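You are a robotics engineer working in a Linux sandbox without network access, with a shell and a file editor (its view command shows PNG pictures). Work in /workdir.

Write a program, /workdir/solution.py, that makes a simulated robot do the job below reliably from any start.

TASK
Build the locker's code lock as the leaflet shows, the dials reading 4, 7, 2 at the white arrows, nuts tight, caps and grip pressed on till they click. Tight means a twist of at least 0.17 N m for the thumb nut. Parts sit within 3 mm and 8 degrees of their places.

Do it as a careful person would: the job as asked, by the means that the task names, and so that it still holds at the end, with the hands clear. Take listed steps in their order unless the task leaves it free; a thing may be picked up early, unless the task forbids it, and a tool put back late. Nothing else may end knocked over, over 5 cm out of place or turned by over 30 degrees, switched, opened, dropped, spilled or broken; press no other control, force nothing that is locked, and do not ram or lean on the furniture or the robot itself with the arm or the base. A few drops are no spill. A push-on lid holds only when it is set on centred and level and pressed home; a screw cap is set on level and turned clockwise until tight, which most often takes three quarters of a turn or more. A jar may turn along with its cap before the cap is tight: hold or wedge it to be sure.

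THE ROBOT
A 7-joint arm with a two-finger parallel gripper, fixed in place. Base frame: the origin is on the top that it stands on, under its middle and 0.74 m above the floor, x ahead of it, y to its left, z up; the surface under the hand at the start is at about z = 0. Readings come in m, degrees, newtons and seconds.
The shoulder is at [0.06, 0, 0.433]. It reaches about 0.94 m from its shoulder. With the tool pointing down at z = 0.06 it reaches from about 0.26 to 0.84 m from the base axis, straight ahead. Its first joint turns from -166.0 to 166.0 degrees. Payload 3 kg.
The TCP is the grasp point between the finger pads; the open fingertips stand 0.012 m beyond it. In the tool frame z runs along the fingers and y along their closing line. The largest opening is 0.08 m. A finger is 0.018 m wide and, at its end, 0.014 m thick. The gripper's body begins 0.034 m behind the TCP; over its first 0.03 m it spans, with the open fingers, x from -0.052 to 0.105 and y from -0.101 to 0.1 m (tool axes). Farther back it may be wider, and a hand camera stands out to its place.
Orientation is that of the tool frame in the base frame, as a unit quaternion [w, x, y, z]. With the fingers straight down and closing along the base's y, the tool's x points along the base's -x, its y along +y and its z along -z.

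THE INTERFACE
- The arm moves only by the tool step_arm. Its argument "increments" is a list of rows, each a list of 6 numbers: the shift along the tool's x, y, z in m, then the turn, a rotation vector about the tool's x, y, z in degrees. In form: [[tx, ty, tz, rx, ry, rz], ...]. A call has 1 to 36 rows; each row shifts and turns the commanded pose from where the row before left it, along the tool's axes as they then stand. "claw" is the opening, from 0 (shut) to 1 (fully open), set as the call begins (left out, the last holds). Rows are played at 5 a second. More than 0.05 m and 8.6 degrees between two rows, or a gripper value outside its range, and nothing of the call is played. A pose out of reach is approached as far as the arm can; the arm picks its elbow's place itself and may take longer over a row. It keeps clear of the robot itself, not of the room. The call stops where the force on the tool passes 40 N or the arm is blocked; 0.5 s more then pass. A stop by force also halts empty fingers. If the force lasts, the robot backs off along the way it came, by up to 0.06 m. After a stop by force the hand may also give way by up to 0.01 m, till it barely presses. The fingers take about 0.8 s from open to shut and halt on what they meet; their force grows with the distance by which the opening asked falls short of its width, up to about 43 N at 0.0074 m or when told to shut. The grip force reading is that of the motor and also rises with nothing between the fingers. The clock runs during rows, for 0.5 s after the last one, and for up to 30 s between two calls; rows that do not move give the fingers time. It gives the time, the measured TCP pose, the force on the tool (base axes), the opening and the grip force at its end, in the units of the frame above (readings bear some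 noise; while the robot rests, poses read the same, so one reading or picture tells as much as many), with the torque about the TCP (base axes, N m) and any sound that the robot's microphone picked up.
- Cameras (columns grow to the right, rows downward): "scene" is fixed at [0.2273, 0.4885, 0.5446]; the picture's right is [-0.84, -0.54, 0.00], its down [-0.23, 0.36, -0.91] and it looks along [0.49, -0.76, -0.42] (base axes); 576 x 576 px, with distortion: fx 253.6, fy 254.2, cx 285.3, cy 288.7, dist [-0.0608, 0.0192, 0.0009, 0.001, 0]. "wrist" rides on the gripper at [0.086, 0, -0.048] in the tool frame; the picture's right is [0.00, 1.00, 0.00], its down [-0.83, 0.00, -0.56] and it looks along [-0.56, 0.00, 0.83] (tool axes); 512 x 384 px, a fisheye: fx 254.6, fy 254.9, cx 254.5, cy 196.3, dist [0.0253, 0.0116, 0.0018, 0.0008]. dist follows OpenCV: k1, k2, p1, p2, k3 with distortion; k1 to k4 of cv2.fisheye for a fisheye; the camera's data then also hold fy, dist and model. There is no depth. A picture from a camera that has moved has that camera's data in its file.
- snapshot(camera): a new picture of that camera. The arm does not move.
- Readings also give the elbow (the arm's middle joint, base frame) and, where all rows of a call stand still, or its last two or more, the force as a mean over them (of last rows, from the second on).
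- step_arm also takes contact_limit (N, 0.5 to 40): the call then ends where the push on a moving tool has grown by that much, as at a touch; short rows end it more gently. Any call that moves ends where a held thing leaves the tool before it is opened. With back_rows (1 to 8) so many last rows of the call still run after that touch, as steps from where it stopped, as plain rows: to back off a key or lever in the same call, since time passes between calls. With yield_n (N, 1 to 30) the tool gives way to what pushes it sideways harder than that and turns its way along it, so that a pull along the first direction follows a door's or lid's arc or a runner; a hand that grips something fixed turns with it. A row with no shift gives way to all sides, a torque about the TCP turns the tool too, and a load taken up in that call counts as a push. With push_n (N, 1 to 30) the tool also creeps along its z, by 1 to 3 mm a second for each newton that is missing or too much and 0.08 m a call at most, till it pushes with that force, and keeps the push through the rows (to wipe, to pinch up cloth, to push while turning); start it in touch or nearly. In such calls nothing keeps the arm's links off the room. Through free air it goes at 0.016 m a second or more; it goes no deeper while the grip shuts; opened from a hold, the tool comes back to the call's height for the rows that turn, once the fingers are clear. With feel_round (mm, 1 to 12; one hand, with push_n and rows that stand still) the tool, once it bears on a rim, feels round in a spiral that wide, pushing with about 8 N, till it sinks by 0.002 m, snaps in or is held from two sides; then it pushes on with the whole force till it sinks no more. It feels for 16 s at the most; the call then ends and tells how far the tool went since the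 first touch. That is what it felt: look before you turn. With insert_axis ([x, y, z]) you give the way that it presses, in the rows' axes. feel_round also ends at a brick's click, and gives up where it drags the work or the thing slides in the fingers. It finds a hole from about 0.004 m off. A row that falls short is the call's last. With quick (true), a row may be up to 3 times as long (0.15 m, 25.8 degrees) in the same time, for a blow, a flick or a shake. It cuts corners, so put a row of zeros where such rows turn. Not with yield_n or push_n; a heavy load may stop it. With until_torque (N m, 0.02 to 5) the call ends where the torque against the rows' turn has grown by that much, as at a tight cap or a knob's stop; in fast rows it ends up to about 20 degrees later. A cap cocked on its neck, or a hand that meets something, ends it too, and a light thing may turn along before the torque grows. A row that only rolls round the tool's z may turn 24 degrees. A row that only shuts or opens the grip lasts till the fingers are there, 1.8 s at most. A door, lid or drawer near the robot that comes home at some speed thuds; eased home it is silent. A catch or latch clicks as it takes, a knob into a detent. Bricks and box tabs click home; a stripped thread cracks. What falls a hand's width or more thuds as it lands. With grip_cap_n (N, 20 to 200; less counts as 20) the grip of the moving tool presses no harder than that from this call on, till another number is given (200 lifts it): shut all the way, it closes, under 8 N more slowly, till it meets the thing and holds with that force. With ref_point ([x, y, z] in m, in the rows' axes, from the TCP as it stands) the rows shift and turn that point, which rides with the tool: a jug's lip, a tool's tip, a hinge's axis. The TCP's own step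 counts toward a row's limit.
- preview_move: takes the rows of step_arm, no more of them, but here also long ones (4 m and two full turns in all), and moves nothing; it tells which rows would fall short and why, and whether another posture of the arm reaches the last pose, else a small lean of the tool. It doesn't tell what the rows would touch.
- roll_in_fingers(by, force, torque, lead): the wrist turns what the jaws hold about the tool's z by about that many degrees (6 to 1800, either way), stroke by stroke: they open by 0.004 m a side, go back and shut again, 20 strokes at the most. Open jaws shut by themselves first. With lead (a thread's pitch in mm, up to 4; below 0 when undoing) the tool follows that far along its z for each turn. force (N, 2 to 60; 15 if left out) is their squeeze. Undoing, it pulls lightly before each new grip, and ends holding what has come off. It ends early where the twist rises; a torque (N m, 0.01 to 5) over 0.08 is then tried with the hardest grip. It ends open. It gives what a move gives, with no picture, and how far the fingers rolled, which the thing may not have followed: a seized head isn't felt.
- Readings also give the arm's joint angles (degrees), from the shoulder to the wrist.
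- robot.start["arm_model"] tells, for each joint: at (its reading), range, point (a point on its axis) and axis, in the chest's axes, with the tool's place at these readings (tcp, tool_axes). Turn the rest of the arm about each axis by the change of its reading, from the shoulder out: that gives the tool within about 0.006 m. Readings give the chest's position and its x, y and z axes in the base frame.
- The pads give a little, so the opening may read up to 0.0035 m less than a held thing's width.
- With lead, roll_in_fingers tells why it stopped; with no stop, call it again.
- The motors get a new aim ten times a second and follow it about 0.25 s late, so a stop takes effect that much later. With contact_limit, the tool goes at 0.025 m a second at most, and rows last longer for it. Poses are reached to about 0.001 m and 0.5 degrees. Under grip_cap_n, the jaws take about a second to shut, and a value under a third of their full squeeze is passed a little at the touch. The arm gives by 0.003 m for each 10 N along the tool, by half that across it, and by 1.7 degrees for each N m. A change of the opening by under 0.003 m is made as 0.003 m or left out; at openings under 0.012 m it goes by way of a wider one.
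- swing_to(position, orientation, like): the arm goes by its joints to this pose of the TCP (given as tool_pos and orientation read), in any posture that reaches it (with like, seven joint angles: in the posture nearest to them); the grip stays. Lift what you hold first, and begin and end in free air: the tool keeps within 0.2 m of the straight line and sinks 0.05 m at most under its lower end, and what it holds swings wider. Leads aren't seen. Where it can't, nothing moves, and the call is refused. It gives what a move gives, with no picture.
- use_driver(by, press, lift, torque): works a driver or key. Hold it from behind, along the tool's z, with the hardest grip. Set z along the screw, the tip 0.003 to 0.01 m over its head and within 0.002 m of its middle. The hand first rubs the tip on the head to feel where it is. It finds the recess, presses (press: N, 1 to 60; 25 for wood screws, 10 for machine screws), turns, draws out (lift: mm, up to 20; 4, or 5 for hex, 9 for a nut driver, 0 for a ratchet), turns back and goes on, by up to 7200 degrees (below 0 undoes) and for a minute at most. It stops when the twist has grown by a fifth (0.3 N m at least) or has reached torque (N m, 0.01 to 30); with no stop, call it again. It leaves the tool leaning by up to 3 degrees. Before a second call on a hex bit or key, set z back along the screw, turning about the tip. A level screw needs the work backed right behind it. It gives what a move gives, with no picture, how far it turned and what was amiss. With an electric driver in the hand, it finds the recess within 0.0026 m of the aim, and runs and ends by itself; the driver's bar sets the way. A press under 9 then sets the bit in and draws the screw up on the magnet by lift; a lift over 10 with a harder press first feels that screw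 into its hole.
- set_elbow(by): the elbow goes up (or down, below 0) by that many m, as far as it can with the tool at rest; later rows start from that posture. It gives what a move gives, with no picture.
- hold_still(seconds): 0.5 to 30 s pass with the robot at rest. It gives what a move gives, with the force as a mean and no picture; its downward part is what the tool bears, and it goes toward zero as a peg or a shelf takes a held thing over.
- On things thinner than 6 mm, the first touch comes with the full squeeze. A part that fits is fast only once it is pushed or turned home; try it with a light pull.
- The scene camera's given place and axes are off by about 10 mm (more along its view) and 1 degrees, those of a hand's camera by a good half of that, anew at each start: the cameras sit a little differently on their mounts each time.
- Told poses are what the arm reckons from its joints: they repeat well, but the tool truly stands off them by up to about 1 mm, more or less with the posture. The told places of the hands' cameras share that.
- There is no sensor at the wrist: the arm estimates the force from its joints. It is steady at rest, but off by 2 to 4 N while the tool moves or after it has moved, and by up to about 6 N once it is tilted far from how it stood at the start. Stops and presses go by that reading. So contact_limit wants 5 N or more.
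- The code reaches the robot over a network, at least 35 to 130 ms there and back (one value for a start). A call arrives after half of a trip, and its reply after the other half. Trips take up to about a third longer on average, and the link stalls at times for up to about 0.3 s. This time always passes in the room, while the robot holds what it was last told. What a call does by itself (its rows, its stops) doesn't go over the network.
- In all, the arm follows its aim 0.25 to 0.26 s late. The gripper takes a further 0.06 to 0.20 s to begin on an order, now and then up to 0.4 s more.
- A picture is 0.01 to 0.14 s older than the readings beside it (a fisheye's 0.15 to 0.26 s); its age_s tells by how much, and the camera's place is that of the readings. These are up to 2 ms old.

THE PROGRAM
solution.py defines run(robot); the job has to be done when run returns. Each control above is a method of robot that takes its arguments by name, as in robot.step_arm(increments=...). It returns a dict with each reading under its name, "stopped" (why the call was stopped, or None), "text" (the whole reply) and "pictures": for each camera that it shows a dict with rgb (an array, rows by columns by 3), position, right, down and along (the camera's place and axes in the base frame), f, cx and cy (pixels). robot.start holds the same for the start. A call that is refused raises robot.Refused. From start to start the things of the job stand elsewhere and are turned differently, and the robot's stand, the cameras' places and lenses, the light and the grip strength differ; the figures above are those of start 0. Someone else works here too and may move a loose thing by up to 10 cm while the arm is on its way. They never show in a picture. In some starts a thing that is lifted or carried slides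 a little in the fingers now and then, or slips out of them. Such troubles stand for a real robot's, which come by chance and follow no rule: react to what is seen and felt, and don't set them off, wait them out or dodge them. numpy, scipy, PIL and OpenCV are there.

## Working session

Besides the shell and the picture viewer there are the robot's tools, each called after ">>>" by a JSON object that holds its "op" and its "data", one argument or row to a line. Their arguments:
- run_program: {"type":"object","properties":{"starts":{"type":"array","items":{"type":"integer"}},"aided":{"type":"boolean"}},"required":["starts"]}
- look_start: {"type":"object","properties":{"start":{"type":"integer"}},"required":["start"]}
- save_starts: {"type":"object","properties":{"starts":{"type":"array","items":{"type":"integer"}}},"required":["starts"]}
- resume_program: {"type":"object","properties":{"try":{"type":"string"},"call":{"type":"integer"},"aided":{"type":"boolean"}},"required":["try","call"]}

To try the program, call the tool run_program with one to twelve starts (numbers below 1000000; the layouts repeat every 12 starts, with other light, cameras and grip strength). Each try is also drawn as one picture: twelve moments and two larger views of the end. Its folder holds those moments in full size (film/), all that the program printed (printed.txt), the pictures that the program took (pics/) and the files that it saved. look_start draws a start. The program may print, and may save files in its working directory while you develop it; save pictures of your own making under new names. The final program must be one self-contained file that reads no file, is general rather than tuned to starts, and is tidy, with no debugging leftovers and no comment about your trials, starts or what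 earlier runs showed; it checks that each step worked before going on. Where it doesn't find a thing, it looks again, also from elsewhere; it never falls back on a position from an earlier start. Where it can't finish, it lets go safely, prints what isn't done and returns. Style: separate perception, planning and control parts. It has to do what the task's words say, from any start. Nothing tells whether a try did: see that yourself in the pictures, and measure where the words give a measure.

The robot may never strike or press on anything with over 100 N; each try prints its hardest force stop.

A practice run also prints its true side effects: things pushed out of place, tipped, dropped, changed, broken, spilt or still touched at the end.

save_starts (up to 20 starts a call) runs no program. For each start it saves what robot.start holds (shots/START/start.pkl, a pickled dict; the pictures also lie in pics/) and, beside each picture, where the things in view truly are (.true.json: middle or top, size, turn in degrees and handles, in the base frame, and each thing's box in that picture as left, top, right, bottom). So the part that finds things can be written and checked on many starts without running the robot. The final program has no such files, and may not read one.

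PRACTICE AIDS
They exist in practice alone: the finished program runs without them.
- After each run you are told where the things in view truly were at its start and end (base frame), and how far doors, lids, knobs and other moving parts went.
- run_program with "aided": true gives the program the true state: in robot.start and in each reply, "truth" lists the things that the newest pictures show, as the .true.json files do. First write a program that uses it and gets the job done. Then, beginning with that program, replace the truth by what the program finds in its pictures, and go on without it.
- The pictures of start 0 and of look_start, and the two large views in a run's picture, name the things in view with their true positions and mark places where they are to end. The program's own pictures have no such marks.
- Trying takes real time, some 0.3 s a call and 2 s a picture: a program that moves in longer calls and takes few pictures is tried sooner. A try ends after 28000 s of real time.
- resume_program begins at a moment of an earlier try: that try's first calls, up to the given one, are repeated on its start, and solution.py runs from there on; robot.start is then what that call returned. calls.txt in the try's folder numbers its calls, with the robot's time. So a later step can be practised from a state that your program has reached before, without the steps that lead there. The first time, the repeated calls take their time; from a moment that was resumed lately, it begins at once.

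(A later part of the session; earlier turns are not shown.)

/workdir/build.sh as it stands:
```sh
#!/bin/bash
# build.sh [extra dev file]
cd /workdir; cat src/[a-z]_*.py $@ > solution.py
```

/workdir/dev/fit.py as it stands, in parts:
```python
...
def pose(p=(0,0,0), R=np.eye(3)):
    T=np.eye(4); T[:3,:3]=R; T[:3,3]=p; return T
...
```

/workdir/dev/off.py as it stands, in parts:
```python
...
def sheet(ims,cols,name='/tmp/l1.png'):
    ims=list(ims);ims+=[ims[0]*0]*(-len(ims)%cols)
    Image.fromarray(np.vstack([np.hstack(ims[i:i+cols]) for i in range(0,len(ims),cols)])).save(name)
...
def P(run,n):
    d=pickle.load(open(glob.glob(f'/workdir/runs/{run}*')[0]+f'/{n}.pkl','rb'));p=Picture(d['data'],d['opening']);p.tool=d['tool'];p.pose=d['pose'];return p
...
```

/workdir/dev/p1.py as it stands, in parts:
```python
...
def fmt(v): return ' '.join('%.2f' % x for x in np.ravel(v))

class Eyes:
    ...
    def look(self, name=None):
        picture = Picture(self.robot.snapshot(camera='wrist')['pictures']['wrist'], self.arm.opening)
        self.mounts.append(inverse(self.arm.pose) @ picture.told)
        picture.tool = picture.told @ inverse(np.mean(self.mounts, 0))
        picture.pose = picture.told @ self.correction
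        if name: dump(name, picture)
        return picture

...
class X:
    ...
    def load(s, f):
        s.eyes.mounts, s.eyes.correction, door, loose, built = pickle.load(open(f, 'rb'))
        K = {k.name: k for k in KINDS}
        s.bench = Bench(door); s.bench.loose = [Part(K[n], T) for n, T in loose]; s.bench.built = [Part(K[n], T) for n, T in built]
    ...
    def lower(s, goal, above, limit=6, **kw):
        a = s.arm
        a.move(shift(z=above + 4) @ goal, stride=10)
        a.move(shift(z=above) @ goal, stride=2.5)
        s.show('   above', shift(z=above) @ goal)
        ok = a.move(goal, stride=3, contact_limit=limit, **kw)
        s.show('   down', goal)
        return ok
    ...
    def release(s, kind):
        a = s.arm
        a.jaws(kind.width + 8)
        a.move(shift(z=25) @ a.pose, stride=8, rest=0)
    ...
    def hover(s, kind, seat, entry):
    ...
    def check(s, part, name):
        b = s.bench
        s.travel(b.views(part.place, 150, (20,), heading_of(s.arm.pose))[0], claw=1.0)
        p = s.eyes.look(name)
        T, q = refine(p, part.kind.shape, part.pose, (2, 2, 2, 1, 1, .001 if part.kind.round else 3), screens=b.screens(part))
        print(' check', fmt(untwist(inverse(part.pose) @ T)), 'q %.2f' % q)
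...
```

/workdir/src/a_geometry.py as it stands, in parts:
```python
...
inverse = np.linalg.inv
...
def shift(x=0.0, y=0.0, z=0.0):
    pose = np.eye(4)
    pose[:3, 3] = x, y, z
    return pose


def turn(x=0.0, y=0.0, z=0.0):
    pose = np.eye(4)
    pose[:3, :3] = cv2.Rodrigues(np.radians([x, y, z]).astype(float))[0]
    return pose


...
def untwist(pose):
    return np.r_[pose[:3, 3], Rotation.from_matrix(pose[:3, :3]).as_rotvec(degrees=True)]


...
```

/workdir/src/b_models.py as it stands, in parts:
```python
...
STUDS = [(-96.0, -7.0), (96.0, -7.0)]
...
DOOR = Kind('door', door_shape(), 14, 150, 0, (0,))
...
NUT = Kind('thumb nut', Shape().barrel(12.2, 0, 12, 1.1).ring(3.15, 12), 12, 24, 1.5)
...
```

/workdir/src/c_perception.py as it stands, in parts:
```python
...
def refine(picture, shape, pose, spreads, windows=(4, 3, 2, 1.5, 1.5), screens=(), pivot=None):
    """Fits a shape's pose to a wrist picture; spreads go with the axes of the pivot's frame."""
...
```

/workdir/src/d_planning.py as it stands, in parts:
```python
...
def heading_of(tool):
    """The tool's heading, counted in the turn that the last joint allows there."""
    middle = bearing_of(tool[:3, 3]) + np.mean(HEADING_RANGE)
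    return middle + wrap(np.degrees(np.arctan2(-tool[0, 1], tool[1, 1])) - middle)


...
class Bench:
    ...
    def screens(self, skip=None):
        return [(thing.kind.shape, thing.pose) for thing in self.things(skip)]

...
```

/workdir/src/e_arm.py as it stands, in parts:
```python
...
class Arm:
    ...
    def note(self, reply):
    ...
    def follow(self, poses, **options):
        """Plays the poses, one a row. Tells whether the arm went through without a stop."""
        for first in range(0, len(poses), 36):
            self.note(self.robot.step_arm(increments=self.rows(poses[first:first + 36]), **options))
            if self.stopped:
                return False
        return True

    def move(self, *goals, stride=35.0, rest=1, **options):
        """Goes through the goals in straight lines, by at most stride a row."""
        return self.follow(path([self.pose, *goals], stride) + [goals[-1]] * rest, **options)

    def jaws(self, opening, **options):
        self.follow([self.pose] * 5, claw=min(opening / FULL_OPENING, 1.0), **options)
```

>>> {"op": "run_program", "data": {
  "starts": [10]
}}

```text
start 10: the program ran to its end; ended at 178 s after 105 calls; force stops 0; side effects: none; picture: runs/011_start10/film.png
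truly, at the start (base frame, m): small locker door middle [0.459, 0.072, 0.042], turned -134.0 degrees; lock bolt middle [0.765, 0.213, 0.035], turned -134.0 degrees; lock cover middle [0.387, -0.221, 0.024], turned -134.0 degrees; notched wheel middle [0.563, 0.236, 0.029], turned -84.0 degrees; number dial middle [0.369, -0.106, 0.018], turned -114.0 degrees; notched wheel middle [0.613, 0.187, 0.029], turned -169.0 degrees; number dial middle [0.32, -0.156, 0.018], turned 146.0 degrees; notched wheel middle [0.663, 0.139, 0.029], turned -34.0 degrees; number dial middle [0.271, -0.206, 0.018], turned -4.0 degrees; dial cap middle [0.315, -0.053, 0.019], turned -134.0 degrees; dial cap middle [0.273, -0.096, 0.019], turned -134.0 degrees; dial cap middle [0.231, -0.139, 0.019], turned -134.0 degrees; thumb nut middle [0.676, 0.238, 0.019], turned -134.0 degrees; thumb nut middle [0.721, 0.284, 0.019], turned -134.0 degrees; bolt grip middle [0.626, 0.286, 0.021], turned -134.0 degrees; cream work board middle [0.48, 0.051, 0.01], turned -134.0 degrees
truly, at the end (base frame, m): small locker door middle [0.459, 0.072, 0.042], turned -134.0 degrees; lock bolt middle [0.434, 0.097, 0.046], turned -134.0 degrees; lock cover middle [0.453, 0.077, 0.046], turned -134.0 degrees; notched wheel middle [0.495, 0.106, 0.046], turned -134.0 degrees; number dial middle [0.369, -0.106, 0.018], turned -114.0 degrees; notched wheel middle [0.461, 0.07, 0.046], turned -135.0 degrees; number dial middle [0.32, -0.156, 0.018], turned 146.0 degrees; notched wheel middle [0.426, 0.035, 0.046], turned -135.0 degrees; number dial middle [0.271, -0.206, 0.018], turned -4.0 degrees; dial cap middle [0.315, -0.053, 0.019], turned -134.0 degrees; dial cap middle [0.273, -0.096, 0.019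], turned -134.0 degrees; dial cap middle [0.231, -0.139, 0.019], turned -134.0 degrees; thumb nut middle [0.676, 0.238, 0.019], turned -134.0 degrees; thumb nut middle [0.721, 0.284, 0.019], turned -134.0 degrees; bolt grip middle [0.626, 0.286, 0.021], turned -134.0 degrees; cream work board middle [0.48, 0.051, 0.01], turned -134.0 degrees
15 -0.99 -0.01 q 0.77
   door 0.22 -0.01 -0.83 -0.07 -0.42 0.05 q 0.92 heading -90
   above err -0.47 -0.63 -0.02 F 1.20 0.50 -0.50 op 13.5 
   down err -0.27 0.27 32.08 F 0.30 2.20 -0.40 op 13.5 stopped in row 7: the force on the tool 
  ELBOW -130 [-33.1, 30.1, 40.1, 143.5, -57.3, 22.5, -76.9]
 check 0.13 -0.18 0.06 -0.09 -0.55 0.00 q 0.84
SAVED 2 t 93.0
  travel err -0.70 0.70 1.07 F -1.00 1.00 -0.30 op 79.5 
  ELBOW -122 [-10.3, 48.7, 32.4, 111.3, -46.5, 33.7, -47.3]
 inspect wheel 0.17 -0.07 -0.68 0.00 q 0.75
  ELBOW -123 [-14.3, 51.6, 30.1, 111.2, -49.8, 30.9, -49.7]
   above err 0.38 -0.16 -0.45 F 0.90 0.80 -0.60 op 24.0 
   down err -0.22 -0.46 -0.05 F 1.10 1.90 0.60 op 24.0 
   shut err -0.22 -0.46 -0.05 F 0.50 1.90 0.70 op 13.5 
   in hand -0.57 0.31 0.77 -0.15 -1.03 -0.20 q 0.78
  ELBOW -123 [-36.3, 29.6, 34.3, 146.1, -61.2, 18.6, -81.2]
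   in hand -0.49 0.30 0.72 -0.09 -1.61 -0.19 q 0.76
   door 0.13 0.19 -0.76 -0.06 -0.39 0.06 q 0.93 heading -90
   above err 0.12 -0.29 0.08 F 1.70 1.40 0.10 op 13.5 
   down err 0.12 0.11 2.08 F -0.50 1.80 4.10 op 13.5 
  ELBOW -116 [-36.5, 25.2, 37.7, 150.5, -59.4, 17.6, -78.5]
 check -0.25 -0.10 0.31 0.20 -0.85 -0.00 q 0.80
SAVED 3 t 120.8
  ELBOW -87 [-7.7, 53.2, 25.3, 96.8, -33.9, 37.6, -19.4]
 inspect wheel -0.80 0.65 -0.52 0.66 q 0.81
  ELBOW -90 [-11.0, 51.9, 22.8, 104.7, -36.4, 30.7, -20.1]
   above err 1.13 0.23 0.09 F -0.50 1.30 -0.20 op 24.3 
   down err -0.57 0.43 -0.11 F 0.50 2.00 0.60 op 24.3 
   shut err -0.67 0.43 -0.31 F 0.40 1.80 0.50 op 13.5 
   in hand -0.07 0.54 0.98 -0.09 -0.32 0.61 q 0.75
   in hand -0.04 0.56 0.95 -0.11 -0.85 -0.03 q 0.75
   door -0.38 0.55 -0.56 0.19 -0.07 0.14 q 0.89 heading 90
   above err 0.15 0.53 0.70 F 0.20 1.00 -0.40 op 13.5 
   down err 0.05 -0.07 2.20 F 1.10 0.30 1.70 op 13.5 stopped in row 17: the force on the tool
 check -0.19 -0.15 1.35 0.18 -0.35 -0.75 q 0.78
SAVED 4 t 150.4
 inspect cover -0.78 -1.41 -0.59 -0.05 q 0.89
   above err 0.15 -0.56 -0.04 F 0.60 0.40 0.00 op 68.0 
   down err 0.65 0.54 -0.34 F 0.20 0.90 -0.60 op 68.0 
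   shut err 0.55 0.64 -0.34 F -0.40 1.40 3.20 op 57.8 
   in hand 0.60 -0.06 -0.18 -0.16 0.14 -0.09 q 0.91
   in hand 0.57 -0.12 -0.16 -0.17 0.10 -0.11 q 0.88
   door -0.36 0.72 -0.45 -0.07 -0.04 -0.05 q 0.95 heading -180
   above err 0.59 0.57 -0.27 F 0.10 1.40 -1.00 op 57.8 
   down err 0.09 0.07 2.63 F 1.00 0.80 2.80 op 57.8 stopped in row 10: the force on the tool
 check -0.06 -0.07 0.60 -0.05 -0.11 -0.09 q 0.96
SAVED 5 t 177.8
```

```bash
cd /workdir && head -34 runs/011_start10/printed.txt; cat > /tmp/t.py <<'E'
exec(open('/workdir/dev/off.py').read())
ims=[P('011',n).data['rgb'] for n in ('held0','hover1','check2','check4','hover4','check5')]
sheet(ims,3)
E
python3 /tmp/t.py; tail -3 runs/011_start10/calls.txt
```

```text
flip [0.88, 0.46]
  travel err 0.98 -0.84 -0.80 F 0.70 0.50 0.20 op 80.0 
  travel err -1.43 -0.02 0.10 F -0.10 -0.10 -1.60 op 80.0 
  ELBOW -121 [-28.6, 30.5, 41.6, 136.0, -46.5, 28.1, -84.0]
  ELBOW -128 [-52.1, 24.5, 51.1, 151.4, -56.9, 22.6, -134.4]
door 458.21 70.52 11.93 -134.46 q 0.85 6 corr 0.64 -3.23 -6.28 -0.27 0.30 0.21
  ELBOW -138 [-23.2, 44.7, 51.7, 103.9, -43.4, 53.5, -137.5]
  travel err 0.26 0.13 -1.33 F 1.80 2.00 -1.30 op 80.0 
  ELBOW -105 [-86.4, 17.8, 87.0, 152.8, -35.6, 31.2, -153.5]
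  ELBOW -155 [-148.5, 28.6, 104.3, 163.1, -51.6, 36.3, -142.5]
SAVED 0 t 38.2
  travel err 1.05 -0.77 -0.93 F 0.70 0.00 -0.10 op 80.0 
  ELBOW -119 [-13.0, 62.5, 41.8, 83.6, -48.0, 52.8, -106.8]
 inspect bolt 0.68 -0.32 -1.60 0.08 q 0.84
  ELBOW -104 [-12.8, 70.5, 38.2, 75.3, -48.7, 51.0, -113.1]
   above err 0.09 0.31 -0.03 F 0.00 0.10 -0.30 op 20.0 
   down err -0.31 0.51 0.17 F 0.70 1.10 0.30 op 20.0 
   shut err -0.21 0.51 0.37 F 0.70 1.40 0.20 op 9.5 
   in hand 0.22 -0.15 -0.31 -0.34 -0.31 -0.20 q 0.83
  ELBOW -142 [-34.9, 34.5, 30.0, 146.7, -81.7, 16.7, -78.4]
   in hand 0.09 -0.08 -0.16 -0.20 -0.48 0.04 q 0.85
   door 0.25 0.84 -0.99 0.08 -0.43 0.06 q 0.89 heading -75
   above err 0.24 0.08 0.21 F 0.10 0.00 -2.40 op 9.5 
   down err -0.16 0.88 2.31 F 0.70 -0.10 -1.80 op 9.5 stopped in row 7: the force on the tool 
  ELBOW -125 [-37.5, 24.7, 40.6, 153.7, -66.4, 17.2, -84.6]
 check -0.68 -0.66 -0.38 1.01 -0.76 0.59 q 0.81
SAVED 1 t 67.3
  ELBOW -172 [-22.8, 46.8, 42.7, 127.0, -65.7, 32.9, -114.4]
 inspect wheel 0.03 -0.70 -1.35 -0.00 q 0.60
  ELBOW -171 [-19.8, 55.3, 40.6, 115.3, -65.2, 36.2, -119.2]
   above err 0.56 -0.05 -0.28 F 0.50 1.10 0.20 op 24.3 
   down err -0.54 -0.05 0.42 F 1.50 0.60 0.10 op 24.3 
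   shut err -0.54 -0.05 0.42 F 1.20 0.50 -0.10 op 13.5 
   in hand -0.11 0.12 0.52 -0.13 -1.16 -0.02 q 0.78
103 175.3 s step_arm
104 177.8 s step_arm
105 178.0 s snapshot
```

View /tmp/l1.png

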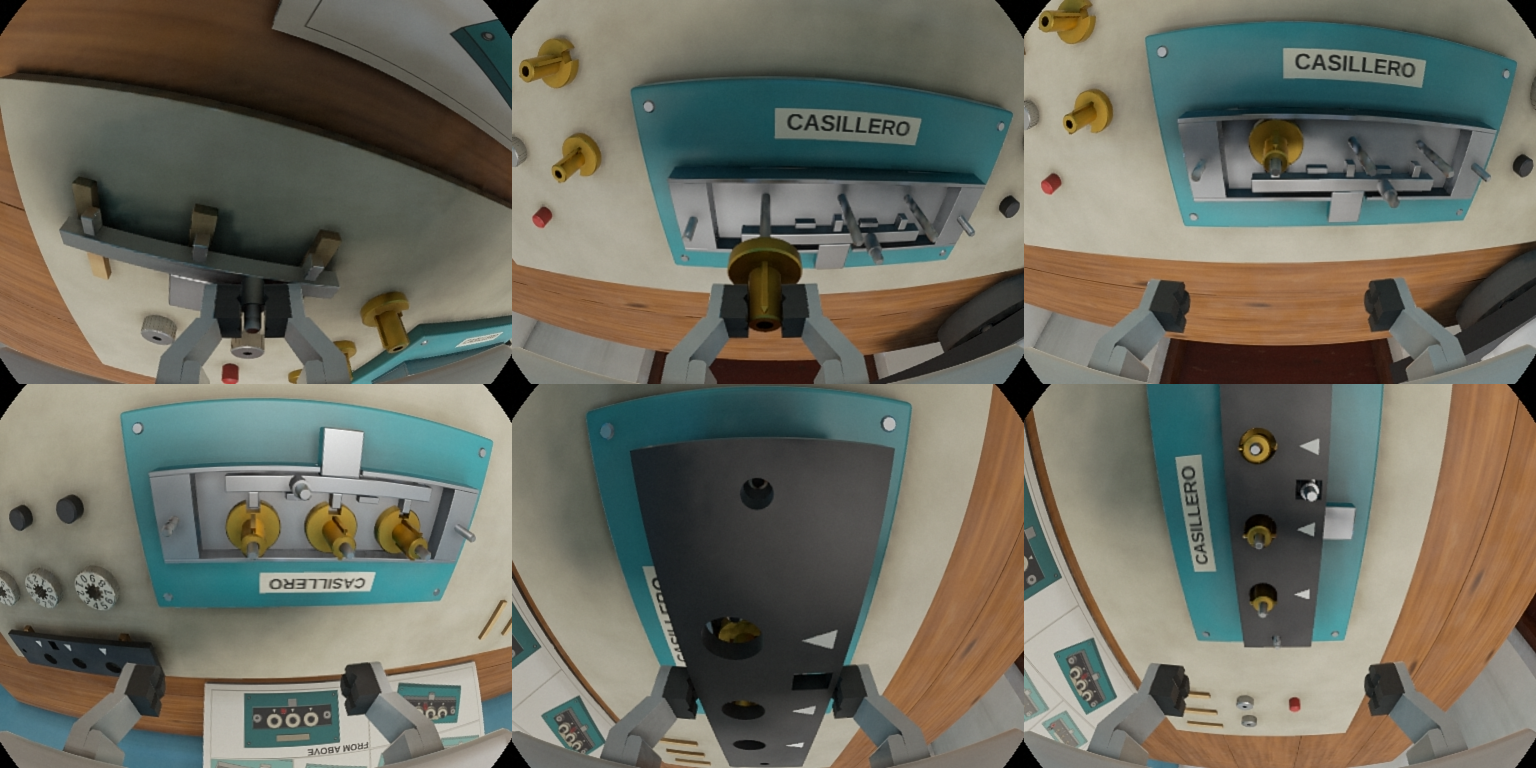

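```bash
cd /workdir && cat > dev/x4.py <<'E'


def run(robot):
    x = X(robot); a = x.arm
    x.load('/workdir/runs/011_start10/state5.pkl')
    part, tool, rise = x.hover(NUT, shift(*STUDS[0], 37.5), 49)
    x.lower(shift(z=-2) @ tool, rise + 4)
    print('nut underside above cover', a.pose[2, 3] - tool[2, 3])
    x.eyes.look('nut_set')
    for i in range(3):
        r = robot.roll_in_fingers(by=720, lead=1.0, torque=0.25)
        a.note(r); print(r['text'].replace('\n', ' | ')[:900]); print({k: r[k] for k in r if k not in ('text', 'pictures', 'joint angles', 'elbow', 'chest position', 'chest axes', 'orientation')})
        print('z', a.pose[2, 3] - tool[2, 3], 'heading', heading_of(a.pose) - heading_of(tool))
        x.eyes.look('nut_%d' % i)
    x.release(NUT); x.bench.built.append(part); x.check(part, 'checknut')
E
./build.sh dev/p1.py dev/x4.py
```

```text
(no output)
```

>>> {"op": "resume_program", "data": {
  "try": "011_start10",
  "call": 105
}}

```text
start 10: the program ran to its end; ended at 355 s after 24 calls; force stops 0; side effects: none; picture: runs/012_start10/film.png
truly, at the start (base frame, m): small locker door middle [0.459, 0.072, 0.042], turned -134.0 degrees; lock bolt middle [0.765, 0.213, 0.035], turned -134.0 degrees; lock cover middle [0.387, -0.221, 0.024], turned -134.0 degrees; notched wheel middle [0.563, 0.236, 0.029], turned -84.0 degrees; number dial middle [0.369, -0.106, 0.018], turned -114.0 degrees; notched wheel middle [0.613, 0.187, 0.029], turned -169.0 degrees; number dial middle [0.32, -0.156, 0.018], turned 146.0 degrees; notched wheel middle [0.663, 0.139, 0.029], turned -34.0 degrees; number dial middle [0.271, -0.206, 0.018], turned -4.0 degrees; dial cap middle [0.315, -0.053, 0.019], turned -134.0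 degrees; dial cap middle [0.273, -0.096, 0.019], turned -134.0 degrees; dial cap middle [0.231, -0.139, 0.019], turned -134.0 degrees; thumb nut middle [0.676, 0.238, 0.019], turned -134.0 degrees; thumb nut middle [0.721, 0.284, 0.019], turned -134.0 degrees; bolt grip middle [0.626, 0.286, 0.021], turned -134.0 degrees; cream work board middle [0.48, 0.051, 0.01], turned -134.0 degrees
truly, at the end (base frame, m): small locker door middle [0.459, 0.072, 0.042], turned -134.0 degrees; lock bolt middle [0.434, 0.097, 0.046], turned -134.0 degrees; lock cover middle [0.453, 0.077, 0.046], turned -134.0 degrees; notched wheel middle [0.495, 0.106, 0.046], turned -134.0 degrees; number dial middle [0.369, -0.106, 0.018], turned -114.0 degrees; notched wheel middle [0.461, 0.07, 0.046], turned -135.0 degrees; number dial middle [0.32, -0.156, 0.018], turned 146.0 degrees; notched wheel middle [0.426, 0.035, 0.046], turned -135.0 degrees; number dial middle [0.271, -0.206, 0.018], turned -4.0 degrees; dial cap middle [0.315, -0.053, 0.019], turned -134.0 degrees; dial cap middle [0.273, -0.096, 0.019], turned -134.0 degrees; dial cap middle [0.231, -0.139, 0.019], turned -134.0 degrees; thumb nut middle [0.521, 0.146, 0.057], turned -137.0 degrees; thumb nut middle [0.761, 0.32, 0.019], turned -145.0 degrees; bolt grip middle [0.626, 0.286, 0.021], turned -134.0 degrees; cream work board middle [0.48, 0.051, 0.01], turned -134.0 degrees
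0.11 F 0.60 0.10 -0.80 op 22.0 
   down err 0.30 0.39 9.19 F 0.70 0.50 -1.30 op 22.0 stopped in row 4: the force on the tool 
nut underside above cover 7.1940592345607755
time: 247.8 | tool_pos: [0.5211, 0.1443, 0.0699] | orientation: [-0.002, -0.376, 0.927, 0.001] | wrist_force: [0.1, 1.1, -0.7] | mean force: [0.12, 0.95, -0.63] | torque: [0.01, -0.07, 0.0] | opening: 0.0355 | gripper_force: 0.0 | joint angles: [7.3, 36.0, 6.5, 134.2, -20.1, 10.8, -11.7] | elbow: [0.309, 0.041, 0.6401] | chest position: [0.0001, -0.0, 0.433] | chest axes: [[1.0, 0.0, 0.0], [0.0, 1.0, 0.0], [0.0, 0.0, 1.0]] | fingers rolled: 720.0 | strokes: 6
{'stopped': None, 'time': 247.8, 'tool_pos': [0.5211, 0.1443, 0.0699], 'wrist_force': [0.1, 1.1, -0.7], 'mean force': [0.12, 0.95, -0.63], 'torque': [0.01, -0.07, 0.0], 'opening': 0.0355, 'gripper_force': 0.0, 'fingers rolled': 720.0, 'strokes': 6}
z 8.894059234560778 heading -1.3838377855847241
time: 297.9 | tool_pos: [0.5211, 0.1443, 0.0705] | orientation: [-0.007, -0.365, 0.931, 0.004] | wrist_force: [2.0, 0.6, -1.3] | mean force: [1.93, 0.4, -1.28] | torque: [0.07, 0.13, 0.05] | opening: 0.0355 | gripper_force: 0.2 | joint angles: [9.7, 35.7, 5.1, 134.3, -13.6, 11.3, -15.5] | elbow: [0.3059, 0.05, 0.642] | chest position: [0.0001, -0.0, 0.433] | chest axes: [[1.0, 0.0, 0.0], [0.0, 1.0, 0.0], [0.0, 0.0, 1.0]] | fingers rolled: 720.0 | strokes: 6
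{'stopped': None, 'time': 297.9, 'tool_pos': [0.5211, 0.1443, 0.0705], 'wrist_force': [2.0, 0.6, -1.3], 'mean force': [1.93, 0.4, -1.28], 'torque': [0.07, 0.13, 0.05], 'opening': 0.0355, 'gripper_force': 0.2, 'fingers rolled': 720.0, 'strokes': 6}
z 9.494059234560773 heading -2.727595973360174
time: 349.2 | tool_pos: [0.5211, 0.1448, 0.0714] | orientation: [-0.006, -0.36, 0.933, 0.0] | wrist_force: [0.9, 0.9, -0.1] | mean force: [0.85, 0.94, -0.01] | torque: [0.06, -0.08, -0.03] | opening: 0.0352 | gripper_force: 0.1 | joint angles: [11.6, 35.5, 3.7, 134.5, -12.1, 10.9, -15.7] | elbow: [0.3038, 0.0558, 0.6429] | chest position: [0.0001, -0.0, 0.433] | chest axes: [[1.0, 0.0, 0.0], [0.0, 1.0, 0.0], [0.0, 0.0, 1.0]] | fingers rolled: 720.0 | strokes: 6
{'stopped': None, 'time': 349.2, 'tool_pos': [0.5211, 0.1448, 0.0714], 'wrist_force': [0.9, 0.9, -0.1], 'mean force': [0.85, 0.94, -0.01], 'torque': [0.06, -0.08, -0.03], 'opening': 0.0352, 'gripper_force': 0.1, 'fingers rolled': 720.0, 'strokes': 6}
z 10.394059234560778 heading -3.3423979160919686
 check -0.53 0.08 1.65 0.10 0.27 0.00 q 0.79
```

```bash
cd /workdir && head -14 runs/012_start10/printed.txt | cut -c1-200; cat > /tmp/t.py <<'E'
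exec(open('/workdir/dev/off.py').read())
ims=[P('012',n).data['rgb'] for n in ('inspect5','held5','hover5','nut_set','nut_0','checknut')]
sheet(ims,3)
E
python3 /tmp/t.py; cat runs/012_start10/calls.txt | tail -26 | tr '\n' ';'
```

```text
  travel err 0.39 -0.06 -1.33 F 0.10 -0.90 0.20 op 79.8 
 inspect thumb nut -0.39 -1.13 -0.98 0.00 q 0.75
   above err 0.36 0.02 -0.35 F 0.90 0.10 0.40 op 34.3 
   down err -0.74 -0.18 -0.35 F 1.20 0.70 0.40 op 34.3 
   shut err -0.64 -0.18 -0.25 F 1.30 0.60 0.60 op 22.0 
   in hand -0.13 0.11 -0.91 -0.01 -0.56 -0.00 q 0.94
  travel err -0.06 1.36 0.97 F 1.80 1.60 0.20 op 22.0 
   in hand -0.21 0.12 -0.90 -0.03 -0.20 -0.00 q 0.97
   door -0.52 0.20 -0.77 0.09 -0.21 -0.01 q 0.92 heading -180
   above err -0.00 0.09 -0.11 F 0.60 0.10 -0.80 op 22.0 
   down err 0.30 0.39 9.19 F 0.70 0.50 -1.30 op 22.0 stopped in row 4: the force on the tool 
nut underside above cover 7.1940592345607755
time: 247.8 | tool_pos: [0.5211, 0.1443, 0.0699] | orientation: [-0.002, -0.376, 0.927, 0.001] | wrist_force: [0.1, 1.1, -0.7] | mean force: [0.12, 0.95, -0.63] | torque: [0.01, -0.07, 0.0] | opening:
{'stopped': None, 'time': 247.8, 'tool_pos': [0.5211, 0.1443, 0.0699], 'wrist_force': [0.1, 1.1, -0.7], 'mean force': [0.12, 0.95, -0.63], 'torque': [0.01, -0.07, 0.0], 'opening': 0.0355, 'gripper_for
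104 177.8 s step_arm;105 178.0 s snapshot;106 181.7 s step_arm;107 181.8 s snapshot;108 184.1 s step_arm;109 185.2 s step_arm;110 186.4 s step_arm;111 188.1 s step_arm;112 190.1 s step_arm;113 190.2 s snapshot;114 193.5 s step_arm;115 193.7 s snapshot;116 195.0 s step_arm;117 196.2 s step_arm;118 197.6 s step_arm;119 197.8 s snapshot;120 247.8 s roll_in_fingers;121 248.0 s snapshot;122 297.9 s roll_in_fingers;123 298.1 s snapshot;124 349.2 s roll_in_fingers;125 349.3 s snapshot;126 351.0 s step_arm;127 352.4 s step_arm;128 355.1 s step_arm;129 355.2 s snapshot;
```

View /tmp/l1.png

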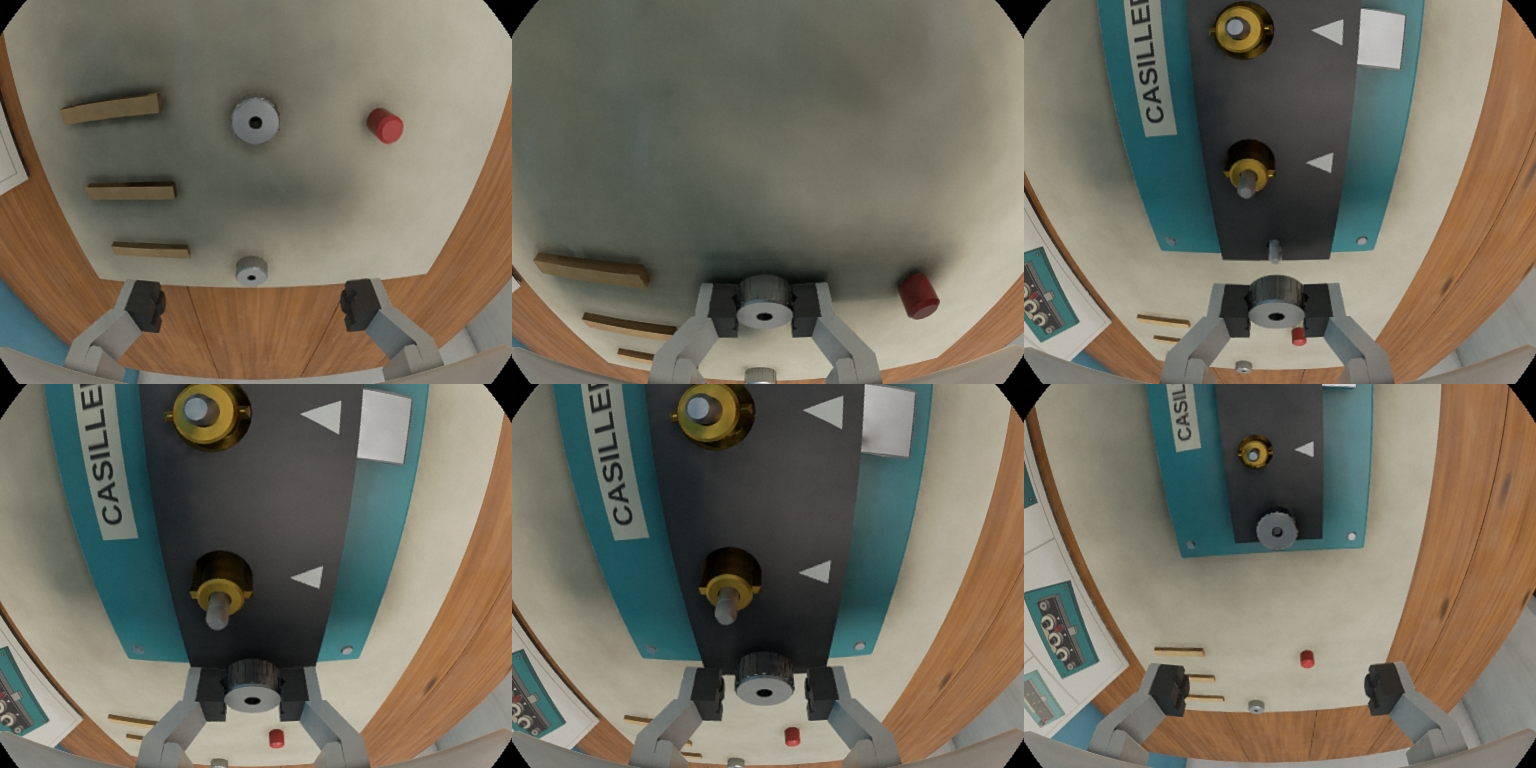

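```bash
cd /workdir && cat > dev/x4.py <<'E'


def run(robot):
    x = X(robot); a = x.arm
    x.load('/workdir/runs/011_start10/state5.pkl')
    start = a.pose
    tool = shift(z=-7.2) @ start
    gap = 7.2
    for i in range(7):
        r = robot.roll_in_fingers(by=720, lead=1.0, torque=0.25)
        a.note(r); print({k: r[k] for k in r if k not in ('text', 'pictures', 'joint angles', 'elbow', 'chest position', 'chest axes', 'orientation', 'tool_pos', 'mean force')})
        print('d', fmt(untwist(inverse(tool) @ a.pose)))
        x.eyes.look('nut_%d' % i)
        if r['fingers rolled'] < 700: print(r['text'][-400:]); break
        gap = max(0, gap - 2)
        a.move(shift(z=gap) @ tool)
    a.move(tool)
    a.jaws(0)
    for k in range(8):
        a.follow([a.pose @ turn(z=2), a.pose @ turn(z=2)])
        print(k, fmt(untwist(inverse(tool) @ a.pose)[5]), a.reply['torque'], a.opening)
    a.jaws(34)
    a.move(shift(z=40) @ a.pose)
E
./build.sh dev/p1.py dev/x4.py
```

```text
(no output)
```

>>> {"op": "resume_program", "data": {
  "try": "012_start10",
  "call": 119
}}

```text
start 10: the program ran to its end; ended at 418 s after 23 calls; force stops 0; side effects: none; picture: runs/013_start10/film.png
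truly, at the start (base frame, m): small locker door middle [0.459, 0.072, 0.042], turned -134.0 degrees; lock bolt middle [0.765, 0.213, 0.035], turned -134.0 degrees; lock cover middle [0.387, -0.221, 0.024], turned -134.0 degrees; notched wheel middle [0.563, 0.236, 0.029], turned -84.0 degrees; number dial middle [0.369, -0.106, 0.018], turned -114.0 degrees; notched wheel middle [0.613, 0.187, 0.029], turned -169.0 degrees; number dial middle [0.32, -0.156, 0.018], turned 146.0 degrees; notched wheel middle [0.663, 0.139, 0.029], turned -34.0 degrees; number dial middle [0.271, -0.206, 0.018], turned -4.0 degrees; dial cap middle [0.315, -0.053, 0.019], turned -134.0 degrees; dial cap middle [0.273, -0.096, 0.019], turned -134.0 degrees; dial cap middle [0.231, -0.139, 0.019], turned -134.0 degrees; thumb nut middle [0.676, 0.238, 0.019], turned -134.0 degrees; thumb nut middle [0.721, 0.284, 0.019], turned -134.0 degrees; bolt grip middle [0.626, 0.286, 0.021], turned -134.0 degrees; cream work board middle [0.48, 0.051, 0.01], turned -134.0 degrees
truly, at the end (base frame, m): small locker door middle [0.459, 0.072, 0.042], turned -134.0 degrees; lock bolt middle [0.434, 0.097, 0.046], turned -134.0 degrees; lock cover middle [0.453, 0.078, 0.046], turned -135.0 degrees; notched wheel middle [0.495, 0.106, 0.046], turned -134.0 degrees; number dial middle [0.369, -0.106, 0.018], turned -114.0 degrees; notched wheel middle [0.461, 0.07, 0.046], turned -135.0 degrees; number dial middle [0.32, -0.156, 0.018], turned 146.0 degrees; notched wheel middle [0.426, 0.035, 0.046], turned -135.0 degrees; number dial middle [0.271, -0.206, 0.018], turned -4.0 degrees; dial cap middle [0.315, -0.053, 0.019], turned -134.0 degrees; dial cap middle [0.273, -0.096, 0.019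], turned -134.0 degrees; dial cap middle [0.231, -0.139, 0.019], turned -134.0 degrees; thumb nut middle [0.521, 0.146, 0.056], turned 140.0 degrees; thumb nut middle [0.761, 0.32, 0.019], turned -145.0 degrees; bolt grip middle [0.626, 0.286, 0.021], turned -134.0 degrees; cream work board middle [0.48, 0.051, 0.01], turned -134.0 degrees
{'stopped': None, 'time': 247.7, 'wrist_force': [0.1, 1.1, -0.8], 'torque': [-0.05, 0.02, -0.01], 'opening': 0.0355, 'gripper_force': 0.1, 'fingers rolled': 720.0, 'strokes': 6}
d -1.10 -0.15 -7.90 -0.20 0.17 0.83
{'stopped': None, 'time': 299.1, 'wrist_force': [1.1, 1.3, 0.1], 'torque': [-0.06, 0.13, 0.04], 'opening': 0.0355, 'gripper_force': 0.0, 'fingers rolled': 720.0, 'strokes': 6}
d -0.60 -0.08 -7.00 0.16 -0.68 0.98
{'stopped': None, 'time': 351.2, 'wrist_force': [1.4, 1.6, -0.2], 'torque': [-0.02, 0.14, 0.18], 'opening': 0.0355, 'gripper_force': 0.0, 'fingers rolled': 720.0, 'strokes': 6}
d -0.40 -0.00 -4.90 0.03 0.51 0.36
{'stopped': 'the twist at the wrist rose to the torque asked for', 'time': 402.1, 'wrist_force': [1.0, -0.1, 0.9], 'torque': [-0.01, 0.18, -0.15], 'opening': 0.0357, 'gripper_force': 0.0, 'fingers rolled': 427.0, 'strokes': 7}
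d -0.70 -0.15 -2.30 -0.07 -0.07 51.93
orce: [1.0, -0.1, 0.9]
mean force: [1.01, -0.18, 0.83]
torque: [-0.01, 0.18, -0.15]
opening: 0.0357
gripper_force: 0.0
joint angles: [21.0, 36.7, -2.2, 134.4, 7.7, 9.2, 18.2]
elbow: [0.2992, 0.089, 0.637]
chest position: [0.0001, -0.0, 0.433]
chest axes: [[1.0, 0.0, 0.0], [0.0, 1.0, 0.0], [0.0, 0.0, 1.0]]
fingers rolled: 427.0
strokes: 7
stopped: the twist at the wrist rose to the torque asked for
0 1.85 [-0.2, 0.23, 0.15] 23.0
1 4.06 [-0.21, -0.07, 0.1] 22.700000000000003
2 6.24 [0.23, 0.2, 0.06] 22.5
3 8.05 [0.0, -0.09, 0.22] 22.5
4 10.11 [0.09, 0.07, 0.16] 22.2
5 11.67 [-0.16, -0.06, 0.35] 22.2
6 13.70 [0.3, 0.11, 0.29] 22.2
7 15.26 [0.05, 0.09, 0.3] 22.2
```

```bash
cd /workdir && tail -24 runs/013_start10/calls.txt | tr '\n' ';'; cat > dev/x5.py <<'E'


def run(robot):
    x = X(robot); a = x.arm
    def nut():
        r = robot.snapshot(camera='wrist')
        t = [t for t in r['truth'] if t['name'] == 'thumb nut'] if isinstance(r['truth'], list) else r['truth']
        t = min(t, key=lambda t: abs(t['centre'][2] - 0.056))
        return t
    def tq(n=14):
        v = []
        for i in range(n):
            a.note(robot.step_arm(increments=[[0] * 6])); v.append(a.reply['torque'][2])
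        return '%.3f+-%.3f' % (np.mean(v), np.std(v))
    t0 = a.pose
    print(nut(), tq())
    a.jaws(0)
    print('grip', tq(), nut()['yaw'], a.opening, a.reply['gripper_force'])
    for k in range(14):
        a.note(robot.step_arm(increments=[[0, 0, 0, 0, 0, 1.0 if k < 4 else 3.0], [0] * 6]))
        print(k, tq(), 'tool', fmt(untwist(inverse(t0) @ a.pose)[5]), 'nut', nut()['yaw'], a.opening, [s for s in a.text.split('\n') if 'sound' in s or 'heard' in s])
    a.jaws(34)
    a.move(shift(z=40) @ a.pose)
E
./build.sh dev/p1.py dev/x5.py
```

```text
119 197.8 s snapshot;120 247.7 s roll_in_fingers;121 247.8 s snapshot;122 248.9 s step_arm;123 299.1 s roll_in_fingers;124 299.3 s snapshot;125 300.4 s step_arm;126 351.2 s roll_in_fingers;127 351.3 s snapshot;128 352.4 s step_arm;129 402.1 s roll_in_fingers;130 402.3 s snapshot;131 404.5 s step_arm;132 406.4 s step_arm;133 407.4 s step_arm;134 408.5 s step_arm;135 409.5 s step_arm;136 410.6 s step_arm;137 411.6 s step_arm;138 412.7 s step_arm;139 413.7 s step_arm;140 414.8 s step_arm;141 416.6 s step_arm;142 417.9 s step_arm;
```

>>> {"op": "resume_program", "data": {
  "try": "013_start10",
  "call": 131,
  "aided": true
}}

```text
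start 10: the program ran to its end; ended at 616 s after 257 calls; force stops 0; side effects: none; picture: runs/014_start10/film.png
truly, at the start (base frame, m): small locker door middle [0.459, 0.072, 0.042], turned -134.0 degrees; lock bolt middle [0.765, 0.213, 0.035], turned -134.0 degrees; lock cover middle [0.387, -0.221, 0.024], turned -134.0 degrees; notched wheel middle [0.563, 0.236, 0.029], turned -84.0 degrees; number dial middle [0.369, -0.106, 0.018], turned -114.0 degrees; notched wheel middle [0.613, 0.187, 0.029], turned -169.0 degrees; number dial middle [0.32, -0.156, 0.018], turned 146.0 degrees; notched wheel middle [0.663, 0.139, 0.029], turned -34.0 degrees; number dial middle [0.271, -0.206, 0.018], turned -4.0 degrees; dial cap middle [0.315, -0.053, 0.019], turned -134.0 degrees; dial cap middle [0.273, -0.096, 0.019], turned -134.0 degrees; dial cap middle [0.231, -0.139, 0.019], turned -134.0 degrees; thumb nut middle [0.676, 0.238, 0.019], turned -134.0 degrees; thumb nut middle [0.721, 0.284, 0.019], turned -134.0 degrees; bolt grip middle [0.626, 0.286, 0.021], turned -134.0 degrees; cream work board middle [0.48, 0.051, 0.01], turned -134.0 degrees
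truly, at the end (base frame, m): small locker door middle [0.458, 0.072, 0.042], turned -134.0 degrees; lock bolt middle [0.434, 0.097, 0.046], turned -134.0 degrees; lock cover middle [0.453, 0.078, 0.046], turned -135.0 degrees; notched wheel middle [0.495, 0.106, 0.046], turned -134.0 degrees; number dial middle [0.369, -0.106, 0.018], turned -114.0 degrees; notched wheel middle [0.46, 0.07, 0.046], turned -135.0 degrees; number dial middle [0.32, -0.156, 0.018], turned 146.0 degrees; notched wheel middle [0.425, 0.035, 0.046], turned -135.0 degrees; number dial middle [0.271, -0.206, 0.018], turned -4.0 degrees; dial cap middle [0.315, -0.053, 0.019], turned -134.0 degrees; dial cap middle [0.273, -0.096, 0.019], turned -134.0 degrees; dial cap middle [0.231, -0.139, 0.019], turned -134.0 degrees; thumb nut middle [0.521, 0.146, 0.056], turned 131.0 degrees; thumb nut middle [0.761, 0.32, 0.019], turned -145.0 degrees; bolt grip middle [0.626, 0.286, 0.021], turned -134.0 degrees; cream work board middle [0.48, 0.051, 0.01], turned -134.0 degrees
{'name': 'thumb nut', 'centre': [0.521, 0.145, 0.057], 'size': [0.024, 0.023, 0.013], 'yaw': 141.0, 'tilt': 0, 'foot_top_z': [0.05, 0.063]} 0.076+-0.005
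grip -0.057+-0.090 142.0 23.0 47.3
0 -0.010+-0.082 tool 1.13 nut 142.0 23.0 []
1 -0.093+-0.056 tool 2.36 nut 143.0 22.700000000000003 []
2 -0.071+-0.075 tool 3.34 nut 145.0 22.5 []
3 0.009+-0.060 tool 4.07 nut 147.0 22.2 []
4 0.015+-0.086 tool 6.79 nut 147.0 22.2 []
5 0.187+-0.098 tool 10.05 nut 144.0 22.2 []
6 0.048+-0.073 tool 12.91 nut 142.0 22.2 []
7 0.138+-0.102 tool 15.78 nut 140.0 22.2 []
8 0.250+-0.121 tool 18.83 nut 137.0 22.2 []
9 0.144+-0.099 tool 21.64 nut 135.0 22.2 []
10 0.149+-0.106 tool 24.45 nut 133.0 22.5 []
11 0.240+-0.087 tool 27.60 nut 132.0 22.5 []
12 0.114+-0.062 tool 30.73 nut 131.0 22.700000000000003 []
13 0.126+-0.090 tool 33.61 nut 131.0 23.0 []
```

```bash
cd /workdir && cat > dev/x5.py <<'E'


def run(robot):
    x = X(robot); a = x.arm
    x.load('/workdir/runs/011_start10/state5.pkl')
    t0 = a.pose
    def nut():
        r = robot.snapshot(camera='wrist')
        t = min([t for t in r['truth'] if t['name'] == 'thumb nut'], key=lambda t: abs(t['centre'][2] - 0.056))
        p = x.eyes.look()
        T, q = refine(p, DOOR.shape, x.bench.door.pose, (2, 2, .5, .1, .1, 1), (5, 4, 3, 2, 1.5, 1.5), x.bench.screens(x.bench.door))
        return t['yaw'], 'door', fmt(untwist(inverse(x.bench.door.pose) @ T)[[0, 1, 5]])
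    print(nut())
    for tq in (0.25, 0.25, 0.35, 0.35, 0.5, 0.5, 0.8):
        r = robot.roll_in_fingers(by=240, lead=1.0, torque=tq); a.note(r)
        a.move(t0, rest=3)
        print(tq, r['fingers rolled'], r['strokes'], r['stopped'], [l for l in r['text'].split('\n')[14:] if 'stopped' not in l and 'strokes' not in l], nut())
    a.move(shift(z=40) @ a.pose)
E
./build.sh dev/p1.py dev/x5.py
```

```text
(no output)
```

>>> {"op": "resume_program", "data": {
  "try": "013_start10",
  "call": 131,
  "aided": true
}}

```text
start 10: the program ran to its end; ended at 596 s after 31 calls; force stops 0; side effects: none; picture: runs/015_start10/film.png
truly, at the start (base frame, m): small locker door middle [0.459, 0.072, 0.042], turned -134.0 degrees; lock bolt middle [0.765, 0.213, 0.035], turned -134.0 degrees; lock cover middle [0.387, -0.221, 0.024], turned -134.0 degrees; notched wheel middle [0.563, 0.236, 0.029], turned -84.0 degrees; number dial middle [0.369, -0.106, 0.018], turned -114.0 degrees; notched wheel middle [0.613, 0.187, 0.029], turned -169.0 degrees; number dial middle [0.32, -0.156, 0.018], turned 146.0 degrees; notched wheel middle [0.663, 0.139, 0.029], turned -34.0 degrees; number dial middle [0.271, -0.206, 0.018], turned -4.0 degrees; dial cap middle [0.315, -0.053, 0.019], turned -134.0 degrees; dial cap middle [0.273, -0.096, 0.019], turned -134.0 degrees; dial cap middle [0.231, -0.139, 0.019], turned -134.0 degrees; thumb nut middle [0.676, 0.238, 0.019], turned -134.0 degrees; thumb nut middle [0.721, 0.284, 0.019], turned -134.0 degrees; bolt grip middle [0.626, 0.286, 0.021], turned -134.0 degrees; cream work board middle [0.48, 0.051, 0.01], turned -134.0 degrees
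truly, at the end (base frame, m): small locker door middle [0.458, 0.072, 0.042], turned -134.0 degrees; lock bolt middle [0.433, 0.097, 0.046], turned -134.0 degrees; lock cover middle [0.453, 0.078, 0.046], turned -135.0 degrees; notched wheel middle [0.495, 0.106, 0.046], turned -134.0 degrees; number dial middle [0.369, -0.106, 0.018], turned -114.0 degrees; notched wheel middle [0.46, 0.071, 0.046], turned -135.0 degrees; number dial middle [0.32, -0.156, 0.018], turned 146.0 degrees; notched wheel middle [0.425, 0.035, 0.046], turned -135.0 degrees; number dial middle [0.271, -0.206, 0.018], turned -4.0 degrees; dial cap middle [0.315, -0.053, 0.019], turned -134.0 degrees; dial cap middle [0.273, -0.096, 0.019], turned -134.0 degrees; dial cap middle [0.231, -0.139, 0.019], turned -134.0 degrees; thumb nut middle [0.52, 0.146, 0.056], turned 130.0 degrees; thumb nut middle [0.761, 0.32, 0.019], turned -145.0 degrees; bolt grip middle [0.626, 0.286, 0.021], turned -134.0 degrees; cream work board middle [0.48, 0.051, 0.01], turned -134.0 degrees
(141.0, 'door', '-0.46 0.53 -0.10')
0.25 240.0 5 None [] (136.0, 'door', '-0.37 0.38 -0.05')
0.25 240.0 4 None [] (135.0, 'door', '-0.32 0.38 -0.03')
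0.35 240.0 3 None [] (133.0, 'door', '-0.61 0.42 -0.07')
0.35 240.0 3 None [] (131.0, 'door', '-0.32 0.19 0.07')
0.5 240.0 3 None [] (131.0, 'door', '-0.68 -0.09 0.09')
0.5 240.0 3 None [] (130.0, 'door', '-0.67 -0.19 0.15')
0.8 240.0 3 None [] (130.0, 'door', '-0.79 -0.05 0.17')
```

```bash
cd /workdir && cat > dev/x5.py <<'E'


def run(robot):
    x = X(robot); a = x.arm
    t0 = a.pose
    def nut():
        r = robot.snapshot(camera='wrist')
        return min([t for t in r['truth'] if t['name'] == 'thumb nut'], key=lambda t: abs(t['centre'][2] - 0.056))['yaw']
    def sweep(n, d, **kw):
        v = []; e = []
        for i in range(n):
            a.note(robot.step_arm(increments=[[0, 0, 0, 0, 0, d]], **kw)); v.append(a.reply['torque'][2])
        return 'mean %.3f sd %.3f' % (np.mean(v), np.std(v))
    print('free', sweep(24, 5)); a.move(t0); 
    a.jaws(0); print('hard', sweep(24, 5), nut()); a.jaws(34); print(nut()); a.move(t0)
    a.jaws(0); print('back', sweep(12, -5)); a.jaws(34); print(nut()); a.move(t0)
    for cap in (20, 30, 200):
        a.jaws(0, grip_cap_n=cap); g = a.reply['gripper_force']
        print(cap, g, sweep(24, 5), end=' '); a.jaws(34); print(nut()); a.move(t0)
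    for rate in (8, 24, 24):
        a.jaws(0)
        a.note(robot.step_arm(increments=[[0, 0, 0, 0, 0, rate]] * (120 // rate))); a.jaws(34); print(rate, nut()); a.move(t0)
    a.move(shift(z=40) @ a.pose)
E
./build.sh dev/p1.py dev/x5.py
```

```text
(no output)
```

>>> {"op": "resume_program", "data": {
  "try": "013_start10",
  "call": 131,
  "aided": true
}}

```text
start 10: the program ran to its end; ended at 595 s after 170 calls; force stops 0; side effects: none; picture: runs/016_start10/film.png
truly, at the start (base frame, m): small locker door middle [0.459, 0.072, 0.042], turned -134.0 degrees; lock bolt middle [0.765, 0.213, 0.035], turned -134.0 degrees; lock cover middle [0.387, -0.221, 0.024], turned -134.0 degrees; notched wheel middle [0.563, 0.236, 0.029], turned -84.0 degrees; number dial middle [0.369, -0.106, 0.018], turned -114.0 degrees; notched wheel middle [0.613, 0.187, 0.029], turned -169.0 degrees; number dial middle [0.32, -0.156, 0.018], turned 146.0 degrees; notched wheel middle [0.663, 0.139, 0.029], turned -34.0 degrees; number dial middle [0.271, -0.206, 0.018], turned -4.0 degrees; dial cap middle [0.315, -0.053, 0.019], turned -134.0 degrees; dial cap middle [0.273, -0.096, 0.019], turned -134.0 degrees; dial cap middle [0.231, -0.139, 0.019], turned -134.0 degrees; thumb nut middle [0.676, 0.238, 0.019], turned -134.0 degrees; thumb nut middle [0.721, 0.284, 0.019], turned -134.0 degrees; bolt grip middle [0.626, 0.286, 0.021], turned -134.0 degrees; cream work board middle [0.48, 0.051, 0.01], turned -134.0 degrees
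truly, at the end (base frame, m): small locker door middle [0.458, 0.072, 0.042], turned -134.0 degrees; lock bolt middle [0.433, 0.097, 0.046], turned -134.0 degrees; lock cover middle [0.453, 0.078, 0.046], turned -135.0 degrees; notched wheel middle [0.495, 0.106, 0.046], turned -134.0 degrees; number dial middle [0.369, -0.106, 0.018], turned -114.0 degrees; notched wheel middle [0.46, 0.071, 0.046], turned -135.0 degrees; number dial middle [0.32, -0.156, 0.018], turned 146.0 degrees; notched wheel middle [0.425, 0.035, 0.046], turned -135.0 degrees; number dial middle [0.271, -0.206, 0.018], turned -4.0 degrees; dial cap middle [0.315, -0.053, 0.019], turned -134.0 degrees; dial cap middle [0.273, -0.096, 0.019], turned -134.0 degrees; dial cap middle [0.231, -0.139, 0.019], turned -134.0 degrees; thumb nut middle [0.52, 0.146, 0.056], turned 120.0 degrees; thumb nut middle [0.761, 0.32, 0.019], turned -145.0 degrees; bolt grip middle [0.626, 0.286, 0.021], turned -134.0 degrees; cream work board middle [0.48, 0.051, 0.01], turned -134.0 degrees
free mean -0.026 sd 0.064
hard mean 0.213 sd 0.235 132.0
132.0
back mean -0.123 sd 0.162
175.0
20 17.1 mean 0.082 sd 0.125 143.0
30 26.6 mean 0.006 sd 0.144 133.0
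200 47.3 mean 0.201 sd 0.215 131.0
8 122.0
24 121.0
24 120.0
```

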